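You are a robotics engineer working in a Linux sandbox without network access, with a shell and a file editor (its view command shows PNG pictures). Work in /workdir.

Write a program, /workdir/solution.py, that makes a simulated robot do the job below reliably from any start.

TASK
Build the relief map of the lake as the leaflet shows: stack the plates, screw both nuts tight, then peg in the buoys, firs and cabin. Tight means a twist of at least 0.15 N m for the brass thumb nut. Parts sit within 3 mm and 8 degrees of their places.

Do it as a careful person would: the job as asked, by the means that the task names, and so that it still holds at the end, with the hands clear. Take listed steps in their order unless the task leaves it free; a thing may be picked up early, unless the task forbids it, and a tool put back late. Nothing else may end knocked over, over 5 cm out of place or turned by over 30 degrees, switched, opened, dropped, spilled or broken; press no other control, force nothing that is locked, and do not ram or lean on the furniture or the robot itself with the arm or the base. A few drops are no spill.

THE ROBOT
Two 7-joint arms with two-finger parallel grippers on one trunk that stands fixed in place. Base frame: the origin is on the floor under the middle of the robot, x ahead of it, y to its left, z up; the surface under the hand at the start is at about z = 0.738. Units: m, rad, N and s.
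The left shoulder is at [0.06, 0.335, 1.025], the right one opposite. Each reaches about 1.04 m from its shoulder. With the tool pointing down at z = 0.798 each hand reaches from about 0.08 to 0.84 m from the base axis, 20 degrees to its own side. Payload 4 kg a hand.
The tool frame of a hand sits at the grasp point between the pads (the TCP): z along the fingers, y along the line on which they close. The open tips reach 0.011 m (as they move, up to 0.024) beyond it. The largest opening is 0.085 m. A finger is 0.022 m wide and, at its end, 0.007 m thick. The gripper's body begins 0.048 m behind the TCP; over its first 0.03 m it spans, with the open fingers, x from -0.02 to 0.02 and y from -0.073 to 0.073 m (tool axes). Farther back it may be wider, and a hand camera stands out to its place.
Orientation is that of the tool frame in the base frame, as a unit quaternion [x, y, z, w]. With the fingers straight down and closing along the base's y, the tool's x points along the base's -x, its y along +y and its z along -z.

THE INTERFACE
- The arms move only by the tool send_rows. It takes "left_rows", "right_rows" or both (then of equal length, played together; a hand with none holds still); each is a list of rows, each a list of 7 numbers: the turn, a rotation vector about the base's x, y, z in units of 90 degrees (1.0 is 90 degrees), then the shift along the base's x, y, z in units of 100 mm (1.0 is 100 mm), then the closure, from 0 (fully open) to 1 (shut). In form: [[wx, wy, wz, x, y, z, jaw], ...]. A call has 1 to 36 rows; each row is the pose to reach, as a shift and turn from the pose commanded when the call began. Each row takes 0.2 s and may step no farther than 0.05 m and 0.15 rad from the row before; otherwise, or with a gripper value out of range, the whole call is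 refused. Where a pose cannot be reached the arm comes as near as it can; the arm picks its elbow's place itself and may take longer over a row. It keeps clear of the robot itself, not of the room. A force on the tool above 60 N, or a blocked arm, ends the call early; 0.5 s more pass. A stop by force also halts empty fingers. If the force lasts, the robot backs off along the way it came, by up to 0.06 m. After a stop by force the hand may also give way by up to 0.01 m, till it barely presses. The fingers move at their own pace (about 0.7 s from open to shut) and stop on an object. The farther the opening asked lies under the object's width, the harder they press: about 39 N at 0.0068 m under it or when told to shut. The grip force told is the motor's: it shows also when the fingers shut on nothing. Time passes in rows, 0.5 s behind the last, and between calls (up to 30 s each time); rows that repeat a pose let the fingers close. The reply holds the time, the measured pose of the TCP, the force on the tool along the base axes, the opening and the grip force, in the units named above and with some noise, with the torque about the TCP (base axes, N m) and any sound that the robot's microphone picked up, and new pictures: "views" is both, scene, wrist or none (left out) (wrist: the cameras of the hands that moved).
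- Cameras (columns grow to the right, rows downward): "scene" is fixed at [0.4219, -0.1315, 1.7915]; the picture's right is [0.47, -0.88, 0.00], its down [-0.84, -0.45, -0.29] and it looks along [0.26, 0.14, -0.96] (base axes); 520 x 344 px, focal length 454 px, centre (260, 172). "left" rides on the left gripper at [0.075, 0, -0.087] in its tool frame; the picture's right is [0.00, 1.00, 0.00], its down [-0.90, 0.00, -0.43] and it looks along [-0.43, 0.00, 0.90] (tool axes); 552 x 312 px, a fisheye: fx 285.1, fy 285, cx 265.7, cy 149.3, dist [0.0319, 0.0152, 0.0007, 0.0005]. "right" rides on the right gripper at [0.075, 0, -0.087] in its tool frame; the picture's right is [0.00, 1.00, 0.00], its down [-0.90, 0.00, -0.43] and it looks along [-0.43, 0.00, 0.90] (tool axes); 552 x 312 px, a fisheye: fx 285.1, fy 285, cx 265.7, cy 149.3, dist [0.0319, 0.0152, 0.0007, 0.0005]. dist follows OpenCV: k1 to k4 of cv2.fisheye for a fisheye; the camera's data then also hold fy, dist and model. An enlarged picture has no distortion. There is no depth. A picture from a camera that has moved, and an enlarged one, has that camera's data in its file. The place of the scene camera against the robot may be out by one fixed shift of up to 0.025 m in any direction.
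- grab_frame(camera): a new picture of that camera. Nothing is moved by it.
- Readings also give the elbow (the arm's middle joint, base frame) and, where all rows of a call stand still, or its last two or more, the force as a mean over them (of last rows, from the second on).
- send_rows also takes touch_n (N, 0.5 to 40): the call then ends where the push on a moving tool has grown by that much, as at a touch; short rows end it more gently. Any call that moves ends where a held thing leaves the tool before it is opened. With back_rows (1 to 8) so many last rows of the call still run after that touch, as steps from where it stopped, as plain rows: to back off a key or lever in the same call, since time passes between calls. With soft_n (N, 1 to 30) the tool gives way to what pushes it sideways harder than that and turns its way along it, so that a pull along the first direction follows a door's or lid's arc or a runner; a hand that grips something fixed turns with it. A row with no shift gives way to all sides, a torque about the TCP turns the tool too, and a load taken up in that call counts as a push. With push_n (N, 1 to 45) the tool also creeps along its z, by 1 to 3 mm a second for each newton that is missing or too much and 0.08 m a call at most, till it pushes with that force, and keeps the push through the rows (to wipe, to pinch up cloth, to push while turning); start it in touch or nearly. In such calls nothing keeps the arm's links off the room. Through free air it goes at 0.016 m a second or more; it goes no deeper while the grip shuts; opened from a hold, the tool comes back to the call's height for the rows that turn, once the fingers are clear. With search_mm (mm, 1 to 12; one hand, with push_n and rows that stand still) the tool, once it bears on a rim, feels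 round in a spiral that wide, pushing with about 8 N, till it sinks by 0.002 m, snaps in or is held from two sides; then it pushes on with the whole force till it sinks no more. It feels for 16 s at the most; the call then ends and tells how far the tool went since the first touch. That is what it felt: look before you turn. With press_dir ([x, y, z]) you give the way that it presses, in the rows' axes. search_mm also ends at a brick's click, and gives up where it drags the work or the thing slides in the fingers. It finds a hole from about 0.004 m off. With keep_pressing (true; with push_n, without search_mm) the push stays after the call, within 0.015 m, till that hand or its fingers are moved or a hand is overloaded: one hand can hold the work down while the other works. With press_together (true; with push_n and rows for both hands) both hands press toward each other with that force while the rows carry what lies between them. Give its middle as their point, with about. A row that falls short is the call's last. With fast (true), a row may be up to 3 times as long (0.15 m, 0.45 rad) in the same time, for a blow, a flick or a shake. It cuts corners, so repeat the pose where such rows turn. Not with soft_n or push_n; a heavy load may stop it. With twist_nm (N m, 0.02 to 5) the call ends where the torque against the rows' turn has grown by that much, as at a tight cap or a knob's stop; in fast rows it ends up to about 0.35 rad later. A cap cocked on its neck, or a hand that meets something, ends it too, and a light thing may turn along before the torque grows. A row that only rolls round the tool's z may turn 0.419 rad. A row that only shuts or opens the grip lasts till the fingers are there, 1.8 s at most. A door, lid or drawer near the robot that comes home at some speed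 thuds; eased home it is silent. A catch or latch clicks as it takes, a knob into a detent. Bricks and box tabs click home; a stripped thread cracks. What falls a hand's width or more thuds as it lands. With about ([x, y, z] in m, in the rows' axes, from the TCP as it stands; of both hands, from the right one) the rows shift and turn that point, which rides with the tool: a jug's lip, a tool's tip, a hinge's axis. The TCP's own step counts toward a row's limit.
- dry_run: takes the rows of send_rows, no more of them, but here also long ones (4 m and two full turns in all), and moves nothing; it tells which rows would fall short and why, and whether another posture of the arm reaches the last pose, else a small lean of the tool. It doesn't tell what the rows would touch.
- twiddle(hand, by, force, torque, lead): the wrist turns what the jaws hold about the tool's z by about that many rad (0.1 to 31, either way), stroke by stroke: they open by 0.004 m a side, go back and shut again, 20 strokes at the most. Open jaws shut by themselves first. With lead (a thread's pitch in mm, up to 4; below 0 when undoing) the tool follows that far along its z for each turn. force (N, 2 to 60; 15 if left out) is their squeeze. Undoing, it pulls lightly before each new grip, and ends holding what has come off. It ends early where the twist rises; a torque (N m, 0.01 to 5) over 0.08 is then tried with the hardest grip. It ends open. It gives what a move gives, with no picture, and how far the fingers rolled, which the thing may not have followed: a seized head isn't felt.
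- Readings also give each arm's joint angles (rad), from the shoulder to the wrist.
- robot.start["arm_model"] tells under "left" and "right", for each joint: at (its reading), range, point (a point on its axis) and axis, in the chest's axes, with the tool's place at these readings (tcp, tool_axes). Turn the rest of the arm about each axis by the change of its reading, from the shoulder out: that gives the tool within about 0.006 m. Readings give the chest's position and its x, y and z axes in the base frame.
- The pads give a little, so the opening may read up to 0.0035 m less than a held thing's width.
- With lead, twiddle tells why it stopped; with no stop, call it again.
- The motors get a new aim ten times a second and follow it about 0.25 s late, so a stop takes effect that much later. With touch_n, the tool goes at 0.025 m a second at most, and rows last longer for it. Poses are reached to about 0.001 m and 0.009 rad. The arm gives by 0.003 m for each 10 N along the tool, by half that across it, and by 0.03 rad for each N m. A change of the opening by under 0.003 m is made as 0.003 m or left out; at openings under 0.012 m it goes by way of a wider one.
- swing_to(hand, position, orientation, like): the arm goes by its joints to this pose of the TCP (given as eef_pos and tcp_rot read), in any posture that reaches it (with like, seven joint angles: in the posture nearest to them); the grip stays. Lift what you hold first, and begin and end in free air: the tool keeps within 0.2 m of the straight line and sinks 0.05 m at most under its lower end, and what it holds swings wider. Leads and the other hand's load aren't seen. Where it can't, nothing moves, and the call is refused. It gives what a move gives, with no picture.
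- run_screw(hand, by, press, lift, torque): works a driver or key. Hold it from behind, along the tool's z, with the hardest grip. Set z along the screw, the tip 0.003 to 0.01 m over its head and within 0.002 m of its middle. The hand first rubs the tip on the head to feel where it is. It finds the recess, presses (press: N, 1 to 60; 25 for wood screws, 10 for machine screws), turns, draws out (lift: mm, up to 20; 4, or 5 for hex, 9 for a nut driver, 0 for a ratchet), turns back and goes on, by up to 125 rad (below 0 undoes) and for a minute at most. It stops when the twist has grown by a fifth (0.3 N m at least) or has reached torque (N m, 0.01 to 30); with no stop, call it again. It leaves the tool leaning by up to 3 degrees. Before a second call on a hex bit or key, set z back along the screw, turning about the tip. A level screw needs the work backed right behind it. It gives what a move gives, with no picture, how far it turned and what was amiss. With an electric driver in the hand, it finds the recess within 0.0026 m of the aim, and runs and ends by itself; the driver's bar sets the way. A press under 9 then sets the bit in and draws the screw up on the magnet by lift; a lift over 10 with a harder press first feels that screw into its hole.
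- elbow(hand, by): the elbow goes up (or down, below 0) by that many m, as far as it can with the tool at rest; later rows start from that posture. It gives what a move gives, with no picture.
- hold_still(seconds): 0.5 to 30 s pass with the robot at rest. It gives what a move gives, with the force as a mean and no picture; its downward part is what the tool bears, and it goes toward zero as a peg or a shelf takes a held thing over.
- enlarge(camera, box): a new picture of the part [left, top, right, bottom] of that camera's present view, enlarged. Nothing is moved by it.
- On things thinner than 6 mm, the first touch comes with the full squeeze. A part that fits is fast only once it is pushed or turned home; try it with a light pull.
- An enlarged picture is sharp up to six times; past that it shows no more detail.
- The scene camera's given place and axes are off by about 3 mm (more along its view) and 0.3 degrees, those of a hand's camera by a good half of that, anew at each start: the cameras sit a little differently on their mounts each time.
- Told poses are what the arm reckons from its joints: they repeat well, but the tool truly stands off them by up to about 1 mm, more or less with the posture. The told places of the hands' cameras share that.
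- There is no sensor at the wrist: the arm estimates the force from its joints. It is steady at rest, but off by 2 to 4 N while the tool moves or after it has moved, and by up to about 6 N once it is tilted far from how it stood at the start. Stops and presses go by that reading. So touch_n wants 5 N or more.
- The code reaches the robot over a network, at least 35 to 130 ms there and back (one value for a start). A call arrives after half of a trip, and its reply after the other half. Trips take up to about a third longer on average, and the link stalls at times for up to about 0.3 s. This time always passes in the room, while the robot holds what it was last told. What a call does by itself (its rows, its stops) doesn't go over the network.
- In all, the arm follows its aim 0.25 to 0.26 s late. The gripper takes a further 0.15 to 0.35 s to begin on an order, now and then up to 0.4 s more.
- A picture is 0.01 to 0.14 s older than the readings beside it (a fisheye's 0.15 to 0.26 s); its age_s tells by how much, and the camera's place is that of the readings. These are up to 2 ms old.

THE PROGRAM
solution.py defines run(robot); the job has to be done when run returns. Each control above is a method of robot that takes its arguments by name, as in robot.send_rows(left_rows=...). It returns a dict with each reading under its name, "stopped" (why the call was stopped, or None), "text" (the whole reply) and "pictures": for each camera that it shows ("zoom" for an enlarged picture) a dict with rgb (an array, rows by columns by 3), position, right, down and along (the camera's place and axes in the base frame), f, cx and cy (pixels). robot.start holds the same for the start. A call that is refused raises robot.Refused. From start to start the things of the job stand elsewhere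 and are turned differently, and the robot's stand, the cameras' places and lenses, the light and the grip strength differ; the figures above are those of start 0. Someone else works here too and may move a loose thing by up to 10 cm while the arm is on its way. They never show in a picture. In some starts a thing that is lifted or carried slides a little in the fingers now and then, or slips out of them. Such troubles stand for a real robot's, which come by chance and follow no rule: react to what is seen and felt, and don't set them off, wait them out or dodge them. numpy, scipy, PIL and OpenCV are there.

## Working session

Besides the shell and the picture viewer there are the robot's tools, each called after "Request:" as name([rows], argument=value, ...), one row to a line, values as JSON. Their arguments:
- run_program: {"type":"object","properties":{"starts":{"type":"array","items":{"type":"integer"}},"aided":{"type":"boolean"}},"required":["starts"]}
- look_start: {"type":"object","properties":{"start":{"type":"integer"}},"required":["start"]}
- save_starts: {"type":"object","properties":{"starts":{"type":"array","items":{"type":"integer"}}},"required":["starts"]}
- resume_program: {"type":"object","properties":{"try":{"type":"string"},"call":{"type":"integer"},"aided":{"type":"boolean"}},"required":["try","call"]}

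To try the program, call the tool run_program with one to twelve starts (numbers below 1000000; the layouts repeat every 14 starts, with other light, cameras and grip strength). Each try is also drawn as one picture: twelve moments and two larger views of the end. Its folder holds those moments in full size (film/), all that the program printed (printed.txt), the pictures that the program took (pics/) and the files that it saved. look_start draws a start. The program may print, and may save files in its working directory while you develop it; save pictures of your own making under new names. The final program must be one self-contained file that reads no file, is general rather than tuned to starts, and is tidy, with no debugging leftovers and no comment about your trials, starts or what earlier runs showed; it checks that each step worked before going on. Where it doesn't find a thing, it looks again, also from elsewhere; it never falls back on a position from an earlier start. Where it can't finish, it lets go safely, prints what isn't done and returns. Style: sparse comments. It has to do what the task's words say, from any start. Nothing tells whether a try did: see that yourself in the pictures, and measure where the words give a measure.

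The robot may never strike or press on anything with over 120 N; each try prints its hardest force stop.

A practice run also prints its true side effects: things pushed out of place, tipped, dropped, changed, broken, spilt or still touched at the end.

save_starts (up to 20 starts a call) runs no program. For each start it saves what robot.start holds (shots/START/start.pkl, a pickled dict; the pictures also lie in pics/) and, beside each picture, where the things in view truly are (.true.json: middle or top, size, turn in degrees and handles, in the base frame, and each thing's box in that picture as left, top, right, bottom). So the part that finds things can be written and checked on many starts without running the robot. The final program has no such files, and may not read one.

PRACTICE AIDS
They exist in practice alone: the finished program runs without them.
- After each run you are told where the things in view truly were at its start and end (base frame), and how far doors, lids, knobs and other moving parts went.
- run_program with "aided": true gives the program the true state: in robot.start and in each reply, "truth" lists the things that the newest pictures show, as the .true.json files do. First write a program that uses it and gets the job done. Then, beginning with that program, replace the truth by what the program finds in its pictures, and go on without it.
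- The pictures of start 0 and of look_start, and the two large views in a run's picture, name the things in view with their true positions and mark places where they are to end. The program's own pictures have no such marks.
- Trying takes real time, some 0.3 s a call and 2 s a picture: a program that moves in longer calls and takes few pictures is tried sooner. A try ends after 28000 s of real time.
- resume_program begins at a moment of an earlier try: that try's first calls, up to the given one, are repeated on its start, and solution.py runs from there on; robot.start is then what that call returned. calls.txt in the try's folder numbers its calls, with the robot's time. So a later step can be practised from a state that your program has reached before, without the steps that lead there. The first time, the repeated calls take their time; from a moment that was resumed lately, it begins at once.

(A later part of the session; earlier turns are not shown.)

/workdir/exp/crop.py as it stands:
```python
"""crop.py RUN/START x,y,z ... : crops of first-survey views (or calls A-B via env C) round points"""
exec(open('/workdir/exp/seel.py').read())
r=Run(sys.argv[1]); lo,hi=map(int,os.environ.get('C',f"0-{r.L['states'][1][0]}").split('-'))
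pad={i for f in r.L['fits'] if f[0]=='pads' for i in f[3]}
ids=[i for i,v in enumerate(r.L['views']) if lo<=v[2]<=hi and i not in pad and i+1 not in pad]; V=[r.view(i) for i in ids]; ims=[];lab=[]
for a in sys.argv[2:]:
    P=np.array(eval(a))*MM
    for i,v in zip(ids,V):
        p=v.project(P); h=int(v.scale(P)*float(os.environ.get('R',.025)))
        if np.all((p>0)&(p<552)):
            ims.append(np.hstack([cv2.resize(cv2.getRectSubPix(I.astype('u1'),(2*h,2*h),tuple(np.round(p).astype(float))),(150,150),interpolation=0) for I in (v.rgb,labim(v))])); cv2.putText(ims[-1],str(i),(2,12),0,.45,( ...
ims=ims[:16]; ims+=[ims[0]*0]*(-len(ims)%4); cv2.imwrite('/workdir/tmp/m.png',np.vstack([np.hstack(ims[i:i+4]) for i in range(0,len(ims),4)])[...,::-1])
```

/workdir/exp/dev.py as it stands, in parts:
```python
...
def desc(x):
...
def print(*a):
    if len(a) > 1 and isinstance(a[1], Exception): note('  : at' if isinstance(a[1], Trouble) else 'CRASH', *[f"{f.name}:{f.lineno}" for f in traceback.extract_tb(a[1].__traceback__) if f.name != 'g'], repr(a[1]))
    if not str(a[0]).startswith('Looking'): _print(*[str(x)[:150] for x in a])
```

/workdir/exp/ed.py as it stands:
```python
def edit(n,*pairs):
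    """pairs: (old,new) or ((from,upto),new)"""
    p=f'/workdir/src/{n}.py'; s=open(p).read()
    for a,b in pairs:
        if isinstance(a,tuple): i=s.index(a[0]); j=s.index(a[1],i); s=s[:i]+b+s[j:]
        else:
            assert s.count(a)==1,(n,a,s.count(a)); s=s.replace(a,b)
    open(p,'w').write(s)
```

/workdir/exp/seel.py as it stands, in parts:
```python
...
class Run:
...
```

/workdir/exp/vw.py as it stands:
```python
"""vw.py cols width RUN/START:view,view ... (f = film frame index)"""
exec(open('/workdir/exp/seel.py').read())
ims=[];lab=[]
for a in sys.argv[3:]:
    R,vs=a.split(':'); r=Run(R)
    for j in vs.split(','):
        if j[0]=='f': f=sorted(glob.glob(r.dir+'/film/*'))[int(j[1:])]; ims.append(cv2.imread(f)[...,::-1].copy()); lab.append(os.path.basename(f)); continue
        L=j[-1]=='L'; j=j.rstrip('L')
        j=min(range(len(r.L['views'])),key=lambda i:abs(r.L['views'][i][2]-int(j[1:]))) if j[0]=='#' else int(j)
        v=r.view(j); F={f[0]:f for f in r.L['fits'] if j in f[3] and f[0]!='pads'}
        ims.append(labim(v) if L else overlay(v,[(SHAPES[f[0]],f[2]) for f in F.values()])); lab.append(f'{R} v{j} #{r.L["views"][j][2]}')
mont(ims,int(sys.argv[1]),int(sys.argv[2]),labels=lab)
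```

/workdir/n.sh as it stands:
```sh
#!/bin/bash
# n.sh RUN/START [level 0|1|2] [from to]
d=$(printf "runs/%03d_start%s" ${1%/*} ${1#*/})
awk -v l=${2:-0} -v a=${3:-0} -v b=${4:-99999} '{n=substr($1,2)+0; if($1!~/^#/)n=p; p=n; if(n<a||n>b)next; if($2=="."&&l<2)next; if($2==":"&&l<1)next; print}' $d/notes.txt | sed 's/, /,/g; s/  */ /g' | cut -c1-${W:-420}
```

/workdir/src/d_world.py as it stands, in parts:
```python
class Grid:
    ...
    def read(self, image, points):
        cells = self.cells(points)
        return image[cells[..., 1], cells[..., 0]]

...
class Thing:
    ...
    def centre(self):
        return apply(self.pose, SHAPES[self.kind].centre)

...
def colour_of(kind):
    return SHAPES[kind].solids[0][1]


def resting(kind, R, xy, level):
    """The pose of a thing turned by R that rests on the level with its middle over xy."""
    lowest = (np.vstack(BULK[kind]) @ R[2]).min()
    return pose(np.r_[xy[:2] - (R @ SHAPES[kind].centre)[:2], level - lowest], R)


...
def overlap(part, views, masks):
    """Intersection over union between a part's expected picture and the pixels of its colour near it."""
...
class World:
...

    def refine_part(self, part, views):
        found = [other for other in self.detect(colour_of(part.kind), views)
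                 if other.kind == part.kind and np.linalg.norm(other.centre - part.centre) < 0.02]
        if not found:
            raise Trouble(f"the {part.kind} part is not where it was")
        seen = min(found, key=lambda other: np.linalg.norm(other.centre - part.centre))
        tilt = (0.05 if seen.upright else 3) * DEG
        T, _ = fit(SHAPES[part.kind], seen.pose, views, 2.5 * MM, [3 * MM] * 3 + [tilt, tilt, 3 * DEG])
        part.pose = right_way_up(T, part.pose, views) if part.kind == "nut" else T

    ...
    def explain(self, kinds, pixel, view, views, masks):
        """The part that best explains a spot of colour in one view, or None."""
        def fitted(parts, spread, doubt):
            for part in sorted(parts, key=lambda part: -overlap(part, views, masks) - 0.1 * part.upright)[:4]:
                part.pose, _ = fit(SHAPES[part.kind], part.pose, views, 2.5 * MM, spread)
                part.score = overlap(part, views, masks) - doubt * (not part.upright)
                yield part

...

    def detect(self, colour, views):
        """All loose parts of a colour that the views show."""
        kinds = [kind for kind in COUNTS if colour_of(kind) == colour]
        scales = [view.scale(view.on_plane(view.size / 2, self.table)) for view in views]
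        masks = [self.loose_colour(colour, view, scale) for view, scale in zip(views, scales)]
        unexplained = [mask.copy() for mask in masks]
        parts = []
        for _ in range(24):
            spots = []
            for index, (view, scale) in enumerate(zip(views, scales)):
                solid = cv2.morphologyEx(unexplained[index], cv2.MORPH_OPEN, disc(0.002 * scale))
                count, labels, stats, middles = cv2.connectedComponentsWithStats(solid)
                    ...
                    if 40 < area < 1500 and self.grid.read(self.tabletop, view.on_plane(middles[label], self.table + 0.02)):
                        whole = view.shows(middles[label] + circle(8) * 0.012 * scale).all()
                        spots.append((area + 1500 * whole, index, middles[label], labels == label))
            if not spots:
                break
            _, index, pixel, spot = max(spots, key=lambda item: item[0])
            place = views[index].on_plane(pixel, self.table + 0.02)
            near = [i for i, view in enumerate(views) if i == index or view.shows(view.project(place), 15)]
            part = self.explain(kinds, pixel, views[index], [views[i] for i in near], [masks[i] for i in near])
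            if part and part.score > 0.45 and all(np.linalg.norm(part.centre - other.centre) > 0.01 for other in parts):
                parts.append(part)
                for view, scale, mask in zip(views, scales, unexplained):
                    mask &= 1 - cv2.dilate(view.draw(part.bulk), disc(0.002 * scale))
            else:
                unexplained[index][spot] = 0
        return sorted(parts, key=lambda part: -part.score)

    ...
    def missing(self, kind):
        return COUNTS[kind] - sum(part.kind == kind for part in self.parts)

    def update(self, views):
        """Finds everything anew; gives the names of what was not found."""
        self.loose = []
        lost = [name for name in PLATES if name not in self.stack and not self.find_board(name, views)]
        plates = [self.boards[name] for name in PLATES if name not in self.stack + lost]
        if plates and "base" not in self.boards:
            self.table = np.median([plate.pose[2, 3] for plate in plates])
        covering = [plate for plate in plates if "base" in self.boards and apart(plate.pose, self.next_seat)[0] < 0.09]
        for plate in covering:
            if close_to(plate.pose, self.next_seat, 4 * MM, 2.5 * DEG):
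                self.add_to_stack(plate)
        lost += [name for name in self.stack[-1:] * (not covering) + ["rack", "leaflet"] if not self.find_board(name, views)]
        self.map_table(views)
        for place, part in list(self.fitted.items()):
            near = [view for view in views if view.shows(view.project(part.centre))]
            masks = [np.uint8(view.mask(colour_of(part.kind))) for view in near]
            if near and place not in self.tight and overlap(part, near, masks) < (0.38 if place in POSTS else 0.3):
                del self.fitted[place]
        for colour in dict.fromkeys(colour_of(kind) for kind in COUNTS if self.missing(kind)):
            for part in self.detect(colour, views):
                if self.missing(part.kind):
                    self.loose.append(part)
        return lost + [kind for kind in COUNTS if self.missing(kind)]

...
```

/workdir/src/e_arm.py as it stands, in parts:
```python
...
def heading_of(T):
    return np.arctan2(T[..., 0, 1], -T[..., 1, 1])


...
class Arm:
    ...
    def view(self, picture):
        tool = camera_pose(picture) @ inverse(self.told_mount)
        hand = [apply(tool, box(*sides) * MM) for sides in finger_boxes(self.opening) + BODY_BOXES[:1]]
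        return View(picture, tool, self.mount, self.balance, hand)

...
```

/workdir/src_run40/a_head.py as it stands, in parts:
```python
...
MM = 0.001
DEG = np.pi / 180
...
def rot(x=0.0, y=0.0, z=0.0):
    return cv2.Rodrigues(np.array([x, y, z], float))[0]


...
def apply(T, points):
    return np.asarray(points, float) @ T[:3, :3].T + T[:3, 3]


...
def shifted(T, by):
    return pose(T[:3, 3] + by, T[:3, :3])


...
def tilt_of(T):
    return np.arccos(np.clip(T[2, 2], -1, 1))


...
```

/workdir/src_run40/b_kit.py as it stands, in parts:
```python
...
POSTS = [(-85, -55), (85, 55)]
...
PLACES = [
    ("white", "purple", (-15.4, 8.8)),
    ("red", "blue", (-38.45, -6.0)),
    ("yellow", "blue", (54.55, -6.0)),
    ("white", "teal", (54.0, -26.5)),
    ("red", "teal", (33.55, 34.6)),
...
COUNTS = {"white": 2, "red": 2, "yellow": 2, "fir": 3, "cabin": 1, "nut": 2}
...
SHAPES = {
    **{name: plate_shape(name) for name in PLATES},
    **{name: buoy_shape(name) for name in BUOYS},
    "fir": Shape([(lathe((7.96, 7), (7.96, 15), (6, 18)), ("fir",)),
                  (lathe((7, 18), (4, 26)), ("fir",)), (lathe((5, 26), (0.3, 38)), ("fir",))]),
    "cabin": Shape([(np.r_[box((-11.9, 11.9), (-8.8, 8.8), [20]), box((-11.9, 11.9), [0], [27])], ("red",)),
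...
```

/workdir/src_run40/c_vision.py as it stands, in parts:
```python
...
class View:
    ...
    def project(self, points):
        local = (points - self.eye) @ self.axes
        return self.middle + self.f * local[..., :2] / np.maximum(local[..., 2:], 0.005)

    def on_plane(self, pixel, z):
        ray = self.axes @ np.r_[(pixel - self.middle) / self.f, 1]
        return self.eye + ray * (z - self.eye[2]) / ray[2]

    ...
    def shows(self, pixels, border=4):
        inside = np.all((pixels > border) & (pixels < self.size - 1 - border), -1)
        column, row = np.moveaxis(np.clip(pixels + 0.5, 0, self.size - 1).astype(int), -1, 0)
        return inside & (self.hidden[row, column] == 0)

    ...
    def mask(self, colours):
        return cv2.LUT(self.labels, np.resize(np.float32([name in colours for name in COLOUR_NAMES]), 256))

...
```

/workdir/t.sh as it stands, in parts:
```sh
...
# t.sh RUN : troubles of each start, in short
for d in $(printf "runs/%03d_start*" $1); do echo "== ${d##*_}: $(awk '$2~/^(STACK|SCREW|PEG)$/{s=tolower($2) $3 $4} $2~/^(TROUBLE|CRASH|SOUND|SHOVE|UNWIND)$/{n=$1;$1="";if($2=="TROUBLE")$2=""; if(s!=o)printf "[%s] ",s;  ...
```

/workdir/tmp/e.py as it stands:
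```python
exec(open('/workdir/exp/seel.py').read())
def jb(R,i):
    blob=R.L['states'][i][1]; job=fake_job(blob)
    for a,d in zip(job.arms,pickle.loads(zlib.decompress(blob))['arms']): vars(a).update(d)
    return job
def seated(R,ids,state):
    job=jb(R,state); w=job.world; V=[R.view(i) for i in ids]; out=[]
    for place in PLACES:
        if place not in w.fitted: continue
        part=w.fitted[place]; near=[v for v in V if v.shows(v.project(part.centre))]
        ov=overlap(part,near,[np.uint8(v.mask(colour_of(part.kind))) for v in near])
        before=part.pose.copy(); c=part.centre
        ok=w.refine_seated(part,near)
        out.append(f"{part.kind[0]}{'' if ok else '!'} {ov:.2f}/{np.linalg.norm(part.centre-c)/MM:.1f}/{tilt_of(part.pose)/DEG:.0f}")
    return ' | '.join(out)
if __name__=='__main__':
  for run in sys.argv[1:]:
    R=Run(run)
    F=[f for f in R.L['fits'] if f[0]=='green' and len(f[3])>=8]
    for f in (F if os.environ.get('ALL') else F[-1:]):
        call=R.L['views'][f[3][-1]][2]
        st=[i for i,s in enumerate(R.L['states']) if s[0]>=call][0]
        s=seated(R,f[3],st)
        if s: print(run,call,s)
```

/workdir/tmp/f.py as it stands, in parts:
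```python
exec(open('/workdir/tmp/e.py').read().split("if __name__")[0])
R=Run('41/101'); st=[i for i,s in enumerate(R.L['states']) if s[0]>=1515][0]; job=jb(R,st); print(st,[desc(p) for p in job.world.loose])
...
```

```bash
cd /workdir && ./n.sh 41/106 1 736 1240 | grep -E "nut|TROUBLE" | grep -v -E "fitted nut|: at " | sed -e 's/purple.*base/base/' -e 's/ white@.* nut@/ nut@/' | cut -c1-190 | head -90
```

```text
#736 TROUBLE DROP nut side
#766 world 0.735 base@[722,35,736] rack@[556,42,734] leaflet@[864,-24,734] nut@[636,-78,746]tilt90
#766 CLEAR_AWAY nut@[636,-78,746]tilt90
#766 plan nut@[636,-78,746]tilt90 () = [left c3.1 g0.8 w21 h24 l10 -> table [443,-81] h-51 l10] 7s
#766 plan nut@[636,-78,746]tilt90 () (white@[756,-207,735],white@[469,196,735],cabin@[399,-40,735],red@[536,42,741],red@[690,175,735],yellow@[576,-1,741],yellow@[583,189,735],fir@[539,126,74
#772 : fit 527 refine_part nut [173,174] q1.00 d[-0.4,0.1,-1.1] r[0.5,-1.2,-0.3]
#772 refine_part nut@[635,-77,744]tilt89 (,) = 1s
#772 TAKE nut@[635,-77,744]tilt89 [left c0.8 g0.3 w21 h29 l11 -> table [446,-85] h-51 l10]
#777 : fit 528 fit_near_hand nut [175] q0.61 d[1.0,0.4,-0.5] r[-0.0,-0.0,-0.0]
#782 : fit 529 fit_near_hand nut [176] q1.00 d[-0.4,-0.1,0.1] r[-0.0,-0.0,0.0]
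#788 plan nut@[446,-85,745]tilt90 () = [right c2.2 g1.2 w21 h-51 l-40 -> table [439,79] h45 l50] 2s
#797 : fit 533 refine_part nut [177,178] q0.57 d[0.6,-0.7,0.9] r[-0.0,0.0,-0.1]
#797 refine_part nut@[448,-89,735] (,) = 1s
#797 TAKE nut@[448,-89,735] [right c0.3 g0.3 w21 h30 l-0 -> table [450,90] h45 l0]
#802 : fit 534 fit_near_hand nut [179] q0.36 d[0.9,-0.1,-0.5] r[0.0,0.0,0.0]
#802 TROUBLE the nut has moved
#833 world 0.7347 base@[721,35,736] rack@[556,41,734] leaflet@[864,-24,734] nut@[455,-97,746]tilt90
#833 CLEAR_AWAY nut@[455,-97,746]tilt90
#833 plan nut@[455,-97,746]tilt90 () = [right c3.2 g1.2 w21 h132 l-40 -> table [766,-308] h30 l50] 3s
#833 plan nut@[455,-97,746]tilt90 () (white@[469,196,735],white@[757,-208,735],cabin@[399,-40,735],red@[535,42,741],red@[690,175,735],yellow@[576,-1,741],yellow@[583,189,735],fir@[539,126,74
#840 : fit 638 refine_part nut [192,193] q1.00 d[0.0,-0.1,-0.1] r[-0.5,-0.7,-0.5]
#840 refine_part nut@[445,-86,745]tilt89 (,) = 1s
#840 TAKE nut@[445,-86,745]tilt89 [right c2.4 g1.2 w21 h-50 l-39 -> table [766,-308] h30 l50]
#846 : fit 639 fit_near_hand nut [194] q0.94 d[-0.1,-0.2,-0.3] r[-0.0,0.0,0.0]
#850 TROUBLE the right hand did not arrive: stopped in row 23 (right hand): the held thing left the tool; the commanded pose is now the measured one
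#880 world 0.7346 base@[721,35,736] rack@[556,42,734] leaflet@[864,-24,734] nut@[696,-364,735]
#880 plan nut@[696,-364,735] () = [right c1.2 g0.5 w21 h29 l20 -> base [769,-54] h27 l20] 0s
#886 : fit 758 refine_part nut [207,208] q1.00 d[0.1,0.1,0.3] r[-0.0,0.0,0.2]
#886 refine_part nut@[695,-364,749]tilt180 (,) = 1s
#886 plan nut@[695,-364,749]tilt180 () = [right c5.1 g0.7 w21 h-44 l55 -> table [566,-406] h-105 l-35] 2s
#886 plan nut@[695,-364,749]tilt180 () (white@[756,-207,735],white@[469,196,735],cabin@[399,-40,735],red@[536,42,741],red@[690,175,735],yellow@[576,-1,741],yellow@[583,189,735],fir@[538,126,
#892 : fit 762 refine_part nut [209,210] q1.00 d[0.0,-0.1,-0.1] r[-0.0,-0.0,-0.0]
#892 refine_part nut@[695,-364,749]tilt180 (,) = 1s
#892 TAKE nut@[695,-364,749]tilt180 [right c2.3 g0.8 w21 h-51 l60 -> table [566,-405] h-105 l-30]
#897 : fit 763 fit_near_hand nut [211] q0.98 d[-0.4,-0.1,-0.1] r[-0.0,0.0,-0.0]
#899 TROUBLE the right arm was stopped: stopped in row 6 (right hand): the held thing left the tool; the commanded pose is now the measured one
#943 world 0.7349 base@[722,35,736] rack@[556,42,735] leaflet@[864,-24,735] nut@[696,-364,735]
#943 plan nut@[696,-364,735] () = [right c1.8 g0.5 w21 h-15 l20 -> base [769,-53] h12 l20] 0s
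#949 : fit 864 refine_part nut [224,225] q1.00 d[-0.1,0.1,-0.4] r[0.0,-0.0,0.1]
#949 refine_part nut@[696,-363,748]tilt180 (,) = 1s
#949 plan nut@[696,-363,748]tilt180 () = [right c5.8 g0.8 w21 h37 l60 -> table [555,-120] h-0 l-30] 2s
#949 plan nut@[696,-363,748]tilt180 () (white@[756,-207,735],white@[469,196,735],cabin@[399,-40,735],red@[535,43,742],red@[690,175,735],yellow@[576,-1,742],yellow@[583,189,735],fir@[578,42,7
#955 : fit 868 refine_part nut [226,227] q1.00 d[0.0,0.0,-0.1] r[0.0,-0.0,0.1]
#955 refine_part nut@[696,-363,749]tilt180 (,) = 0s
#955 TAKE nut@[696,-363,749]tilt180 [right c1.9 g0.8 w21 h33 l60 -> table [555,-120] h-0 l-30]
#960 : fit 869 fit_near_hand nut [228] q0.95 d[-0.1,-0.4,-0.1] r[-0.0,-0.0,-0.0]
#965 : fit 870 fit_near_hand nut [229] q0.25 d[-0.1,0.0,0.3] r[-0.0,-0.0,-0.0]
#965 : fit 871 fit_near_hand nut [229] q0.75 d[1.6,0.1,-3.5] r[-0.0,0.0,-0.0]
#971 plan nut@[546,-120,744]tilt90 () = [left c3.9 g1.2 w21 h180 l-40 -> base [757,-48] h-18 l50] 5s
#971 plan nut@[546,-120,744]tilt90 () (white@[756,-207,735],white@[469,196,735],cabin@[399,-40,735],red@[535,43,742],red@[690,175,735],yellow@[576,-1,742],yellow@[583,189,735],fir@[578,42,74
#981 : fit 875 refine_part nut [230,231] q0.68 d[-1.2,0.0,1.2] r[0.0,-0.0,-0.1]
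#981 refine_part nut@[544,-121,736] (,) = 0s
#981 TAKE nut@[544,-121,736] [left c2.6 g0.6 w21 h15 l30 -> base [769,-51] h-33 l30]
#987 : fit 876 fit_near_hand nut [232] q0.67 d[-0.3,0.4,0.0] r[-0.0,-0.0,0.0]
#996 : fit 879 fit_near_hand nut [235] q0.61 d[-0.2,0.3,0.0] r[0.0,-0.0,0.0]
#996 : fit 880 fit_near_hand nut [235] q0.42 d[-1.5,0.7,0.2] r[0.0,-0.0,0.0]
#1000 : fit 881 fit_near_hand nut [236] q0.55 d[-0.5,0.2,0.1] r[0.0,-0.0,-0.0]
#1000 : fit 882 fit_near_hand nut [236] q0.39 d[-0.5,0.2,0.1] r[0.0,0.0,-0.0]
#1002 : fit 883 fit_near_hand nut [237] q0.87 d[-0.9,-0.2,0.1] r[0.0,-0.0,0.0]
#1013 : fit 885 refine_seated nut [238,239] q0.00 d[0.0,0.0,0.0] r[0.0,0.0,0.0]
#1013 TROUBLE the nut is not to be seen on its post
#1043 world 0.7356 base@[722,35,737] rack@[556,42,735] leaflet@[864,-24,734] nut@[763,-36,795]tilt64
#1043 CLEAR_AWAY nut@[763,-36,795]tilt64
#1043 plan nut@[763,-36,795]tilt64 () = [left c2.2 g0.6 w21 h76 l-34 -> table [533,274] h-30 l30] 2s
#1049 : fit 1015 refine_part nut [252,253] q0.72 d[-0.1,-0.2,-0.1] r[-0.4,-0.3,-0.4]
#1049 refine_part nut@[764,-29,804]tilt145 (,) = 1s
#1049 plan nut@[764,-29,804]tilt145 () = 6s
#1049 plan nut@[764,-29,804]tilt145 () (white@[469,196,736],white@[756,-207,736],cabin@[399,-40,736],red@[536,43,742],red@[690,175,736],yellow@[576,-1,742],yellow@[583,189,736],fir@[577,42,7
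#1049 SHOVE nut@[764,-29,804]tilt145
#1057 : fit 1019 refine_part nut [254,255] q1.00 d[-0.0,-0.0,-0.1] r[-0.0,0.0,0.1]
#1057 refine_part nut@[765,-28,795]tilt180 (,) = 0s
#1063 TROUBLE there was no good grip on the nut
#1093 world 0.7356 base@[722,35,736] rack@[556,42,734] leaflet@[864,-24,735] nut@[839,1,736]
#1093 plan nut@[839,1,736] () = [right c1.4 g0.7 w21 h-0 l35 -> base [767,-55] h27 l35] 0s
#1099 : fit 1130 refine_part nut [268,269] q1.00 d[-0.1,0.0,-0.3] r[-0.0,0.0,-0.1]
#1099 refine_part nut@[839,1,750]tilt180 (,) = 0s
#1099 plan nut@[839,1,750]tilt180 () = 5s
#1099 plan nut@[839,1,750]tilt180 () (white@[756,-207,736],white@[469,196,736],cabin@[399,-40,736],red@[535,43,741],red@[690,176,736],yellow@[576,-1,741],yellow@[583,189,736],fir@[577,42,741
#1099 SCOOP nut@[839,1,750]tilt180
#1105 : fit 1134 refine_part nut [270,271] q1.00 d[0.3,-0.2,-2.2] r[-0.0,0.0,0.1]
#1105 refine_part nut@[838,0,748]tilt180 (,) = 1s
#1119 TROUBLE there was no good grip on the nut
#1150 world 0.7345 base@[722,35,736] rack@[556,42,734] leaflet@[864,-24,735] nut@[450,0,735]
#1150 plan nut@[450,0,735] () = [right c1.9 g0.5 w21 h-31 l20 -> base [769,-54] h27 l20] 0s
#1156 : fit 1238 refine_part nut [284,285] q1.00 d[0.3,-0.0,0.9] r[-0.0,0.0,-0.3]
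#1156 refine_part nut@[450,0,750]tilt180 (,) = 0s
#1156 plan nut@[450,0,750]tilt180 () = [left c6.5 g1.1 w21 h-141 l-35 -> table [410,287] h-60 l55] 2s
#1156 plan nut@[450,0,750]tilt180 () (white@[469,196,735],white@[756,-207,735],cabin@[399,-40,735],red@[536,42,741],red@[690,175,735],yellow@[576,-1,741],yellow@[583,189,735],fir@[577,42,741
#1165 : fit 1242 refine_part nut [286,287] q1.00 d[-1.5,-1.2,1.3] r[0.0,0.0,-0.1]
#1165 refine_part nut@[450,0,751]tilt180 (,) = 0s
```

```bash
cd /workdir && cat > tmp/g.py <<'E'
exec(open('/workdir/tmp/e.py').read().split("if __name__")[0])
import re
for d in sorted(glob.glob('runs/04[01]_*')+glob.glob('runs/034_*')):
    L=open(d+'/notes.txt').read().split('\n')
    for i,l in enumerate(L):
        m=re.search(r'fit (\d+) refine_part (\w+) (\[.*?\]) q([\d.]+)',l)
        if m and float(m.group(4))<0.8:
            nxt=[x for x in L[i+1:i+60] if 'TROUBLE' in x or 'fit_near' in x][:2]
            print(d[5:],l.split()[0],m.group(1),m.group(2),m.group(3),m.group(4),re.sub(r'\s+',' ',L[i+1])[6:60],'|',' ; '.join(re.sub(r'.*(TROUBLE|\] q)','',x)[:28] if 'TROUBLE' in x else re.sub(r'.*\] q','',x)[:4] for x in nxt))
E
python3 tmp/g.py | cut -c1-200; grep -h "refine_part [a-z]* \[" runs/04[01]_*/notes.txt runs/034_*/notes.txt | wc -l
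```

```text
034_start74 #895 591 fir [273, 274] 0.71 efine_part fir@[655, -214, 750] (,) = 1s | 0.98 ; 0.95
034_start74 #1129 769 cabin [395, 396] 0.63 refine_part cabin@[616, 140, 760]tilt87 (,) = 4s | 0.51 ; 0.73
034_start75 #590 487 nut [164, 165] 0.52 efine_part nut@[511, -59, 732] (,) = 0s | 0.36 ;  the nut has moved
034_start76 #851 456 fir [216, 217] 0.77 efine_part fir@[622, -244, 744] (,) = 1s | 1.00 ; 0.95
034_start76 #889 483 fir [234, 235] 0.74 efine_part fir@[704, 111, 766]tilt89 (,) = 1s |  there was no good grip on t
034_start76 #928 511 fir [248, 249] 0.76 efine_part fir@[820, 33, 743] (,) = 0s | 0.91 ; 0.85
034_start76 #986 536 fir [267, 268] 0.73 efine_part fir@[421, 211, 744] (,) = 1s | 0.89 ; 0.91
034_start77 #1329 902 cabin [410, 411] 0.73 refine_part cabin@[663, 49, 738]tilt85 (,) = 1s |  there was no good grip on t ;  there was no good grip on t
034_start78 #472 475 nut [148, 149] 0.76 efine_part nut@[568, -358, 736] (,) = 0s | 0.45 ; 0.36
034_start78 #547 631 nut [176, 177] 0.55 efine_part nut@[691, -394, 736] (,) = 0s | 0.64 ; 0.60
034_start78 #623 933 nut [212, 213] 0.49 efine_part nut@[763, -32, 802]tilt140 (,) = 1s |  there was no good grip on t
034_start78 #1212 1703 fir [385, 386] 0.61 refine_part fir@[713, 13, 758]tilt89 (,) = 1s |  there was no good grip on t
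034_start78 #1217 1708 fir [387, 388] 0.52 refine_part fir@[710, 15, 759]tilt89 (,) = 1s |  there was no good grip on t
034_start79 #1016 741 fir [300, 301] 0.78 refine_part fir@[754, -87, 736] (,) = 0s | 0.96 ; 0.95
034_start80 #1330 970 fir [375, 376] 0.76 refine_part fir@[721, -330, 749] (,) = 1s | 0.96 ; 0.92
034_start81 #959 986 white [247, 248] 0.48 efine_part white@[740, -32, 755] (,) = 2s | 
034_start81 #969 1037 white [251, 252] 0.66 efine_part white@[739, -31, 755] (,) = 3s |  there was no good grip on t
034_start81 #995 1158 white [265, 266] 0.79 efine_part white@[736, -12, 771]tilt89 (,) = 0s | 
034_start81 #1000 1213 white [267, 268] 0.59 refine_part white@[740, -32, 755] (,) = 3s | 
034_start82 #992 501 cabin [284, 285] 0.45 efine_part cabin@[704, 171, 757]tilt87 (,) = 1s |  there was no good grip on t ; 0.75
034_start83 #494 441 nut [154, 155] 0.73 efine_part nut@[453, 298, 741] (,) = 0s | 0.51 ;  the fingers missed the nut
034_start83 #1137 847 fir [335, 336] 0.72 refine_part fir@[570, -119, 741] (,) = 1s | 0.81 ; 0.94
040_start86 #1362 380 fir [241, 242] 0.69 refine_part fir@[781, -331, 741] (,) = 1s | 1.00 ; 1.00
040_start92 #968 315 fir [212, 213] 0.73 efine_part fir@[593, -77, 750] (,) = 1s | 0.81 ; 0.96
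040_start94 #1124 330 fir [227, 228] 0.73 refine_part fir@[464, 100, 745] (,) = 1s | 0.94 ; 0.96
040_start95 #977 320 fir [213, 214] 0.79 efine_part fir@[716, -105, 746] (,) = 1s | 0.90 ; 1.00
040_start96 #995 356 fir [233, 234] 0.71 efine_part fir@[752, -104, 742] (,) = 1s | 0.76 ; 0.77
041_start100 #1284 744 fir [270, 271] 0.75 refine_part fir@[516, 35, 749] (,) = 1s | 0.98 ; 0.95
041_start100 #1615 870 fir [347, 348] 0.75 refine_part fir@[570, -57, 740] (,) = 1s | 0.75 ; 0.86
041_start100 #1889 969 fir [422, 423] 0.68 refine_part fir@[721, -119, 740] (,) = 1s | 0.96 ; 0.87
041_start101 #1242 455 fir [251, 252] 0.63 refine_part fir@[751, 24, 764]tilt89 (,) = 1s |  there was no good grip on t
041_start102 #662 548 fir [187, 188] 0.78 efine_part fir@[766, 75, 739] (,) = 1s | 0.85 ;  the left hand did not arriv
041_start102 #785 727 nut [222, 223] 0.73 efine_part nut@[361, -296, 739] (,) = 0s | 0.28 ;  the nut has moved
041_start102 #828 799 nut [237, 238] 0.70 efine_part nut@[360, -301, 739] (,) = 1s | 0.30 ;  the nut has moved
041_start102 #870 871 nut [252, 253] 0.70 efine_part nut@[360, -300, 740] (,) = 1s | 0.53 ; 0.82
041_start102 #945 957 nut [273, 274] 0.60 efine_part nut@[337, -14, 739] (,) = 1s | 0.43 ;  the fingers missed the nut
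041_start102 #2174 1698 cabin [590, 591] 0.51 refine_part cabin@[745, 249, 767] (,) = 1s |  the fingers missed the cabi
041_start102 #2217 1718 cabin [604, 605] 0.55 refine_part cabin@[742, 251, 761] (,) = 3s |  there was no good grip on t
041_start103 #1340 780 cabin [311, 312] 0.72 refine_part cabin@[361, -180, 735] (,) = 1s | 0.91 ; 0.96
041_start104 #997 362 fir [205, 206] 0.74 efine_part fir@[623, -245, 749] (,) = 1s | 1.00 ; 1.00
041_start104 #1034 375 fir [215, 216] 0.79 refine_part fir@[820, 32, 749] (,) = 1s | 0.89 ; 0.70
041_start104 #1119 405 fir [233, 234] 0.73 refine_part fir@[570, -181, 749] (,) = 1s | 0.83 ; 0.98
041_start104 #1259 457 cabin [279, 280] 0.53 refine_part cabin@[719, 63, 810]tilt143 (,) = 1s |  the fingers missed the cabi
041_start104 #1302 470 cabin [293, 294] 0.27 refine_part cabin@[719, 69, 785]tilt86 (,) = 1s |  there was no good grip on t
041_start106 #797 533 nut [177, 178] 0.57 efine_part nut@[448, -89, 735] (,) = 1s | 0.36 ;  the nut has moved
041_start106 #981 875 nut [230, 231] 0.68 efine_part nut@[544, -121, 736] (,) = 0s | 0.67 ; 0.61
041_start106 #1049 1015 nut [252, 253] 0.72 refine_part nut@[764, -29, 804]tilt145 (,) = 1s |  there was no good grip on t
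041_start106 #1189 1248 nut [290, 291] 0.58 refine_part nut@[419, 274, 736] (,) = 0s | 0.44 ;  the fingers missed the nut
041_start106 #1232 1368 nut [305, 306] 0.66 refine_part nut@[415, 276, 736] (,) = 0s | 0.26 ;  the nut has moved
041_start108 #1276 960 fir [294, 295] 0.79 refine_part fir@[599, -49, 743] (,) = 1s | 1.00 ; 0.79
041_start108 #1346 989 fir [314, 315] 0.76 refine_part fir@[465, 100, 736] (,) = 1s | 0.77 ; 0.78
041_start108 #1399 1024 fir [332, 333] 0.61 refine_part fir@[740, 36, 772]tilt106 (,) = 1s |  there is no way to get at t
041_start108 #1711 1287 fir [432, 433] 0.79 refine_part fir@[720, 361, 737] (,) = 1s | 0.84 ; 0.96
041_start111 #1551 1461 fir [386, 387] 0.29 refine_part fir@[640, 5, 749]tilt105 (,) = 1s |  the right hand did not arri
041_start111 #1619 1513 fir [404, 405] 0.77 refine_part fir@[541, -181, 738] (,) = 1s | 0.90 ; 0.81
041_start98 #1320 699 fir [294, 295] 0.79 refine_part fir@[499, -107, 734] (,) = 1s | 0.95 ; 0.68
041_start99 #75 120 cabin [42, 43] 0.79 fine_part cabin@[516, -143, 756] (,) = 1s | 0.94 ; 0.94
041_start99 #1494 1003 fir [335, 336] 0.79 refine_part fir@[621, -97, 750] (,) = 1s | 0.89 ; 0.81
041_start99 #1528 1017 fir [345, 346] 0.78 refine_part fir@[633, -35, 748] (,) = 1s | 0.83 ; 0.87
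041_start99 #1562 1031 fir [355, 356] 0.65 refine_part fir@[851, 151, 747] (,) = 1s | 0.58 ; 0.50
041_start99 #1568 1036 fir [357, 358] 0.55 refine_part fir@[851, 151, 746] (,) = 1s | 0.58 ; 0.50
041_start99 #2610 2198 white [707, 708] 0.77 refine_part white@[725, 129, 770]tilt13 (,) = 1s | 0.42 ; 0.39
821
```

```bash
cd /workdir && for x in 034_start75:487 034_start78:475 034_start78:631 034_start83:441 041_start102:727 041_start102:957 041_start106:533 041_start106:875 041_start106:1248 041_start106:1368 041_start102:1698 041_start104:457 041_start111:1461; do d=${x%:*}; n=${x#*:}; echo $x $(grep -B9 "fit $n refine_part" runs/$d/notes.txt | grep -o " q[01]\.[0-9]*" | tr -d '\n'); done; python3 exp/vw.py 6 200 41/106:177,177L,230,230L,290,290L 41/102:222,222L,273,273L 34/75:164,164L
```

```text
034_start75:487 q0.52 q0.97 q0.77 q0.52
034_start78:475 q0.68 q0.93 q0.92 q0.76
034_start78:631 q0.61 q0.88 q0.49 q0.55
034_start83:441 q0.69 q0.78 q0.76 q0.73
041_start102:727 q0.64 q1.00 q0.91 q0.73
041_start102:957 q0.91 q0.62 q0.43 q0.58 q0.60
041_start106:533 q0.56 q0.67 q0.62 q0.57
041_start106:875 q0.56 q0.97 q0.47 q0.68
041_start106:1248 q0.62 q0.33 q0.84 q0.58
041_start106:1368 q0.68 q0.49 q0.67 q0.66
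041_start102:1698 q0.43 q0.49 q0.40 q0.22 q0.51
041_start104:457 q0.42 q0.50 q0.46 q0.42 q0.53
041_start111:1461 q0.24 q0.56 q0.31 q0.41 q0.22 q0.00 q0.00 q0.00 q0.00 q0.29
```

View /workdir/tmp/m.png

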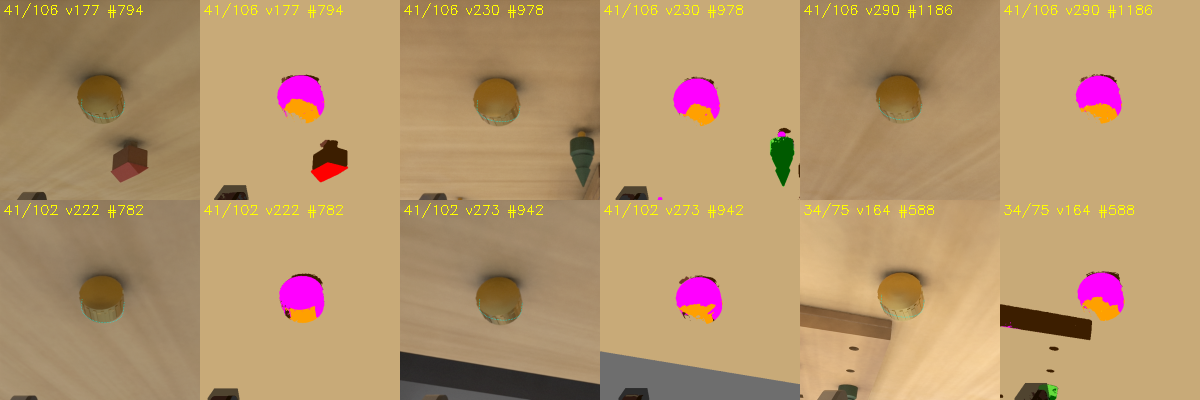

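```bash
cd /workdir && cp -r src src_run41 && cat > tmp/ed1.py <<'E'
exec(open('exp/ed.py').read())
edit('d_world',
('''    def refine_part(self, part, views):
''','''    def refine_part(self, part, views):
        """From some slants a lying part looks like a standing one, so it is also tried as it was believed to rest."""
'''),
('''        tilt = (0.05 if seen.upright else 3) * DEG
        T, _ = fit(SHAPES[part.kind], seen.pose, views, 2.5 * MM, [3 * MM] * 3 + [tilt, tilt, 3 * DEG])
''','''        middle = np.mean([view.on_plane(view.project(seen.centre), part.centre[2]) for view in views], axis=0)
        fits = []
        for guess, doubt in ((seen, 0), (Thing(part.kind, shifted(part.pose, middle - part.centre)), 0.12)):
            tilt = (0.05 if guess.upright else 3) * DEG
            T, quality = fit(SHAPES[part.kind], guess.pose, views, 2.5 * MM, [3 * MM] * 3 + [tilt, tilt, 3 * DEG])
            fits.append((T, quality - doubt))
        T, _ = max(fits, key=lambda result: result[1])
'''))
E
python3 tmp/ed1.py; cat > tmp/h.py <<'E'
exec(open('/workdir/tmp/e.py').read().split("if __name__")[0])
_fit=fit; Q=[]
def fit(*a,**k):
    r=_fit(*a,**k); Q.append(round(r[1],2)); return r
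rng=np.random.default_rng(1)
for run,n in [('34/75',487),('34/78',475),('34/78',631),('34/83',441),('41/102',727),('41/102',799),('41/102',871),('41/102',957),('41/106',533),('41/106',875),('41/106',1248),('41/106',1368),('41/106',758),('41/106',1130),('40/86',None),('40/90',None)]:
    R=Run(run)
    if n is None: n=int(__import__('re').search(r'fit (\d+) refine_part nut',open(R.dir+'/notes.txt').read()).group(1))
    f=R.L['fits'][n]; V=[R.view(i) for i in f[3]]; call=R.L['views'][f[3][-1]][2]
    st=[i for i,s in enumerate(R.L['states']) if s[0]<=call][-1]; job=jb(R,st); c=apply(f[2],SHAPES['nut'].centre)
    p=min((p for p in job.world.loose if p.kind=='nut'),key=lambda p:np.linalg.norm(p.centre-c)); out=[]
    tests=[('state',p)] if np.linalg.norm(p.centre-c)<.02 else []
    for e in (0,6): tests.append((f'syn{e}',Thing('nut',resting('nut',rot(z=heading_of(V[0].tool)+e*DEG)@rot(y=np.pi/2),c,job.world.table))))
    for name,p in tests:
        t0=tilt_of(p.pose)/DEG; job.world.refine_part(p,V); out.append(f"{name}:{t0:.0f}->{tilt_of(p.pose)/DEG:.0f} {Q[-2:]}")
    print(run,n,' | '.join(out))
E
python3 tmp/h.py | sed 's/np.float64//g'
```

```text
34/75 487 state:0->0 [(0.52), (0.57)] | syn0:90->90 [(0.52), (1.0)] | syn6:90->90 [(0.52), (0.98)]
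34/78 475 syn0:90->89 [(0.76), (1.0)] | syn6:90->89 [(0.76), (1.0)]
34/78 631 syn0:90->90 [(0.51), (1.0)] | syn6:90->90 [(0.51), (0.99)]
34/83 441 syn0:90->90 [(0.73), (0.99)] | syn6:90->90 [(0.73), (0.97)]
41/102 727 syn0:90->89 [(0.74), (1.0)] | syn6:90->89 [(0.74), (0.99)]
41/102 799 state:90->89 [(0.7), (0.96)] | syn0:90->89 [(0.7), (0.97)] | syn6:90->0 [(0.7), (0.8)]
41/102 871 state:90->90 [(0.7), (0.97)] | syn0:90->90 [(0.7), (0.93)] | syn6:90->0 [(0.7), (0.82)]
41/102 957 state:0->0 [(0.61), (0.63)] | syn0:90->90 [(0.61), (0.99)] | syn6:90->90 [(0.61), (1.0)]
41/106 533 syn0:90->90 [(0.51), (1.0)] | syn6:90->90 [(0.51), (1.0)]
41/106 875 syn0:90->90 [(0.68), (1.0)] | syn6:90->90 [(0.68), (1.0)]
41/106 1248 syn0:90->90 [(0.55), (1.0)] | syn6:90->90 [(0.55), (0.99)]
41/106 1368 state:90->90 [(0.66), (0.98)] | syn0:90->90 [(0.66), (0.98)] | syn6:90->90 [(0.66), (0.99)]
41/106 758 state:0->180 [(1.0), (1.0)] | syn0:90->180 [(1.0), (0.61)] | syn6:90->180 [(1.0), (0.71)]
41/106 1130 state:0->180 [(1.0), (1.0)] | syn0:90->180 [(1.0), (0.45)] | syn6:90->180 [(1.0), (0.39)]
40/86 188 state:0->0 [(1.0), (1.0)] | syn0:90->0 [(1.0), (0.43)] | syn6:90->0 [(1.0), (0.35)]
40/90 308 state:0->0 [(1.0), (1.0)] | syn0:90->0 [(1.0), (0.51)] | syn6:90->0 [(1.0), (0.42)]
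```

```bash
cd /workdir && sed -i 's/middle - part.centre)), 0.12))/middle - part.centre)), 0.08))/' src/d_world.py; grep -n " world " runs/041_start99/notes.txt | sed -e 's/purple.*base/base/' -e 's/rack@[^]]*] leaflet@[^]]*]//' | cut -c1-250 | tail -16;  C=2760-2844 R=0.06 python3 exp/crop.py 41/99 718,107,771
```

```text
2315:#1488  world 0.7491 base@[720, 111, 750]  fir@[621, -97, 749] fir@[850, 151, 749] fir@[630, -37, 749] cabin@[751, 447, 749]
2469:#1615  world 0.7471 base@[720, 111, 750]  fir@[721, 78, 782]tilt105 cabin@[752, 447, 747]
2565:#1659  world 0.7471 base@[721, 111, 750]  white@[728, 96, 768]tilt90 fir@[744, 113, 782]tilt105 cabin@[752, 447, 747]
2696:#1709  world 0.7471 base@[721, 111, 750]  white@[526, -45, 759]tilt96 fir@[744, 113, 781]tilt105 cabin@[752, 447, 747]
2900:#1818  world 0.748 base@[721, 111, 750]  white@[485, 91, 756] cabin@[752, 447, 748] red@[693, 98, 776]tilt90 fir@[532, -22, 756]tilt90
3029:#1896  world 0.748 base@[721, 112, 750]  cabin@[752, 446, 748] red@[694, 113, 776]tilt90 fir@[532, -23, 756]tilt90
3114:#1946  world 0.748 base@[721, 111, 750]  cabin@[752, 446, 748] red@[722, 91, 778]tilt83 red@[439, -15, 762]tilt102 fir@[532, -23, 756]tilt90
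3305:#2046  world 0.748 base@[721, 111, 751]  cabin@[752, 447, 748] red@[440, -14, 754]tilt81 fir@[532, -25, 760]tilt105
3562:#2228  world 0.7493 base@[722, 113, 750]  cabin@[751, 446, 749] fir@[532, -25, 761]tilt105
3680:#2314  world 0.7493 base@[721, 112, 751]  cabin@[752, 446, 749] fir@[532, -25, 761]tilt105
3759:#2372  world 0.7493 base@[721, 112, 752]  cabin@[751, 447, 749] red@[711, 96, 770]tilt90 fir@[532, -25, 761]tilt105
4026:#2484  world 0.7493 base@[717, 112, 752]  white@[571, 0, 749] cabin@[751, 447, 749] fir@[532, -25, 761]tilt105
4345:#2604  world 0.7491 base@[717, 113, 751]  white@[729, 124, 771] cabin@[751, 446, 749] fir@[532, -25, 761]tilt105
4607:#2722  world 0.7491 base@[718, 111, 750]  white@[566, -1, 749] cabin@[751, 447, 749] fir@[532, -25, 761]tilt105
4770:#2844  world 0.7489 base@[718, 111, 750]  cabin@[751, 447, 749] fir@[532, -25, 761]tilt105
4898:#2930  world 0.7489 base@[718, 111, 750]  cabin@[752, 447, 749] fir@[532, -25, 761]tilt105
```

View /workdir/tmp/m.png

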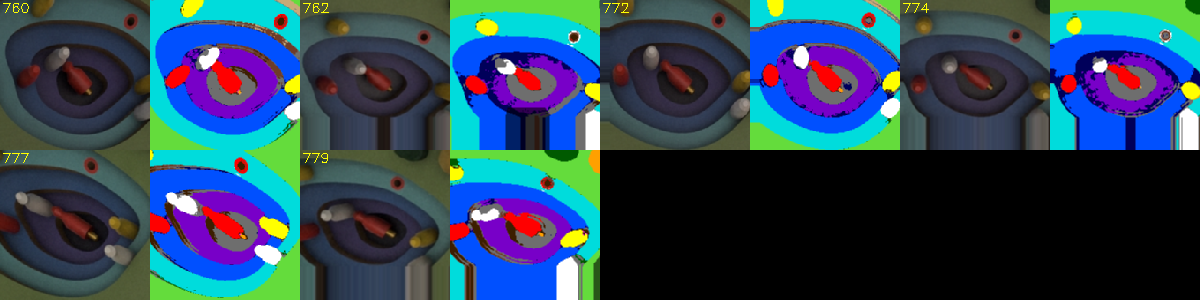

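```bash
cd /workdir && cat > tmp/i.py <<'E'
exec(open('/workdir/tmp/e.py').read().split("if __name__")[0])
def redo(run,call,show=None):
    R=Run(run); f=[f for f in R.L['fits'] if f[0]=='leaflet' and R.L['views'][f[3][-1]][2]<=call][-1]
    st=[i for i,s in enumerate(R.L['states']) if s[0]<R.L['views'][f[3][0]][2]][-1]; job=jb(R,st); V=[R.view(i) for i in f[3]]
    t=time.time(); lost=job.world.update(V); print(run,call,len(V),lost,[f"{desc(p)} {p.score:.2f}" for p in job.world.loose],round(time.time()-t))
    if show: print('  ',[f"{desc(p)} {p.score:.2f}" for p in job.world.detect(colour_of(show),V)])
    return job
if __name__=='__main__':
    redo('41/99',2844,'red'); redo('41/99',2228,'red'); redo('41/99',2046,'red')
E
python3 tmp/i.py
```

```text
41/99 2844 6 ['rack', 'red', 'fir'] ['cabin@[753, 448, 749] 0.85'] 6
   ['cabin@[753, 448, 749] 0.85', 'cabin@[704, 107, 755]tilt42 0.66']
41/99 2228 6 ['rack', 'red', 'fir'] ['cabin@[753, 448, 749] 0.84'] 6
   ['cabin@[753, 448, 749] 0.84', 'cabin@[708, 109, 758]tilt45 0.65']
41/99 2046 6 ['rack', 'red', 'fir'] ['cabin@[753, 448, 748] 0.81'] 6
   ['cabin@[753, 448, 748] 0.81', 'cabin@[708, 109, 758]tilt46 0.62']
```

```bash
cd /workdir && cat > tmp/ed1.py <<'E'
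exec(open('exp/ed.py').read())
edit('d_world',
('''    def detect(self, colour, views):
        """All loose parts of a colour that the views show."""
        kinds = [kind for kind in COUNTS if colour_of(kind) == colour]
''','''    def suspects(self, colour, pixel, view):
        """The kinds that a spot of colour could be, as they are not all known to be elsewhere."""
        elsewhere = Counter(part.kind for part in self.parts
                            if np.linalg.norm(view.on_plane(pixel, part.centre[2]) - part.centre) > 0.04)
        return [kind for kind in COUNTS if colour_of(kind) == colour and elsewhere[kind] < COUNTS[kind]]

    def detect(self, colour, views):
        """All loose parts of a colour that the views show."""
'''),
('''            part = self.explain(kinds, pixel''','''            kinds = self.suspects(colour, pixel, views[index])
            part = self.explain(kinds, pixel'''),
('''    def update(self, views):
''','''    def check_fitted(self, views):
        """Forgets what has left its seat; once no loose part can hide a peg, a lean shows as well."""
        complete = len(self.fitted) == len(POSTS + PLACES)
        for place, part in list(self.fitted.items()):
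            near = [view for view in views if view.shows(view.project(part.centre))]
            masks = [np.uint8(view.mask(colour_of(part.kind))) for view in near]
            least = min(0.72 * part.score, 0.47 if part.kind == "white" else 0.58) if complete else 0
            if near and place not in self.tight and overlap(part, near, masks) < max(least, 0.38 if place in POSTS else 0.3):
                del self.fitted[place]

    def update(self, views):
'''),
(('''        for place, part in list(self.fitted.items()):
            near = [view for view in views if view.shows(view.project(part.centre))]
            masks = [np.uint8(view.mask(colour_of(part.kind))) for view in near]
            if near and place not in self.tight and overlap(part, near, masks) < (0.38''','''        return lost + [kind'''),
'''        self.check_fitted(views)
        for kind in [*COUNTS] * 2:
            for part in self.detect(colour_of(kind), views) if self.missing(kind) else []:
                if self.missing(part.kind) and distinct(part, self.loose):
                    self.loose.append(part)
'''),
('''if part and part.score > 0.45 and all(np.linalg.norm(part.centre - other.centre) > 0.01 for other in parts):''','''if part and part.score > 0.45 and distinct(part, parts):'''),
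('''def resting(kind''','''def distinct(part, others):
    return all(np.linalg.norm(part.centre - other.centre) > 0.01 for other in others
               if colour_of(other.kind) == colour_of(part.kind))


def resting(kind'''))
E
python3 tmp/ed1.py; sed -n '/def check_fitted/,/def heights/p' src/d_world.py; grep -n "'loose'\|'fitted'" exp/dev.py | cut -c1-260
cat > tmp/j.py <<'E'
exec(open('/workdir/tmp/i.py').read().split("\nif __name__")[0])
_T=Thing.__init__
def ini(s,k,T): _T(s,k,T); s.score=.9
Thing.__init__=ini
for a in [('41/99',2844),('41/99',2228),('41/102',2545),('41/108',1860),('40/97',1300),('40/96',1100)]: redo(*a)
E
python3 tmp/j.py
```

```text
    def check_fitted(self, views):
        """Forgets what has left its seat; once no loose part can hide a peg, a lean shows as well."""
        complete = len(self.fitted) == len(POSTS + PLACES)
        for place, part in list(self.fitted.items()):
            near = [view for view in views if view.shows(view.project(part.centre))]
            masks = [np.uint8(view.mask(colour_of(part.kind))) for view in near]
            least = min(0.72 * part.score, 0.47 if part.kind == "white" else 0.58) if complete else 0
            if near and place not in self.tight and overlap(part, near, masks) < max(least, 0.38 if place in POSTS else 0.3):
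                del self.fitted[place]

    def update(self, views):
        """Finds everything anew; gives the names of what was not found."""
        self.loose = []
        lost = [name for name in PLATES if name not in self.stack and not self.find_board(name, views)]
        plates = [self.boards[name] for name in PLATES if name not in self.stack + lost]
        if plates and "base" not in self.boards:
            self.table = np.median([plate.pose[2, 3] for plate in plates])
        covering = [plate for plate in plates if "base" in self.boards and apart(plate.pose, self.next_seat)[0] < 0.09]
        for plate in covering:
            if close_to(plate.pose, self.next_seat, 4 * MM, 2.5 * DEG):
                self.add_to_stack(plate)
        lost += [name for name in self.stack[-1:] * (not covering) + ["rack", "leaflet"] if not self.find_board(name, views)]
        self.map_table(views)
        self.check_fitted(views)
        for kind in [*COUNTS] * 2:
            for part in self.detect(colour_of(kind), views) if self.missing(kind) else []:
                if self.missing(part.kind) and distinct(part, self.loose):
                    self.loose.append(part)
        return lost + [kind for kind in COUNTS if self.missing(kind)]

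    def heights(self, without=()):
68:                w={k: v for k, v in vars(self.world).items() if k not in ('boards', 'loose', 'fitted')},
84:    w.boards = {k: Thing(k, T) for k, T in S['boards'].items()}; w.loose = [Thing(*p) for p in S['loose']]; w.fitted = {k: Thing(*p) for k, p in S['fitted'].items()}
41/99 2844 6 ['rack', 'fir'] ['cabin@[753, 448, 749] 0.85', 'red@[708, 97, 764]tilt57 0.56'] 7
41/99 2228 6 ['rack', 'fir'] ['cabin@[753, 448, 749] 0.84', 'red@[713, 100, 761]tilt45 0.58'] 8
41/102 2545 12 [] ['red@[715, 263, 763]tilt18 0.75'] 3
41/108 1860 2 ['rack'] [] 3
40/97 1300 2 ['rack'] [] 3
40/96 1100 12 [] [] 3
```

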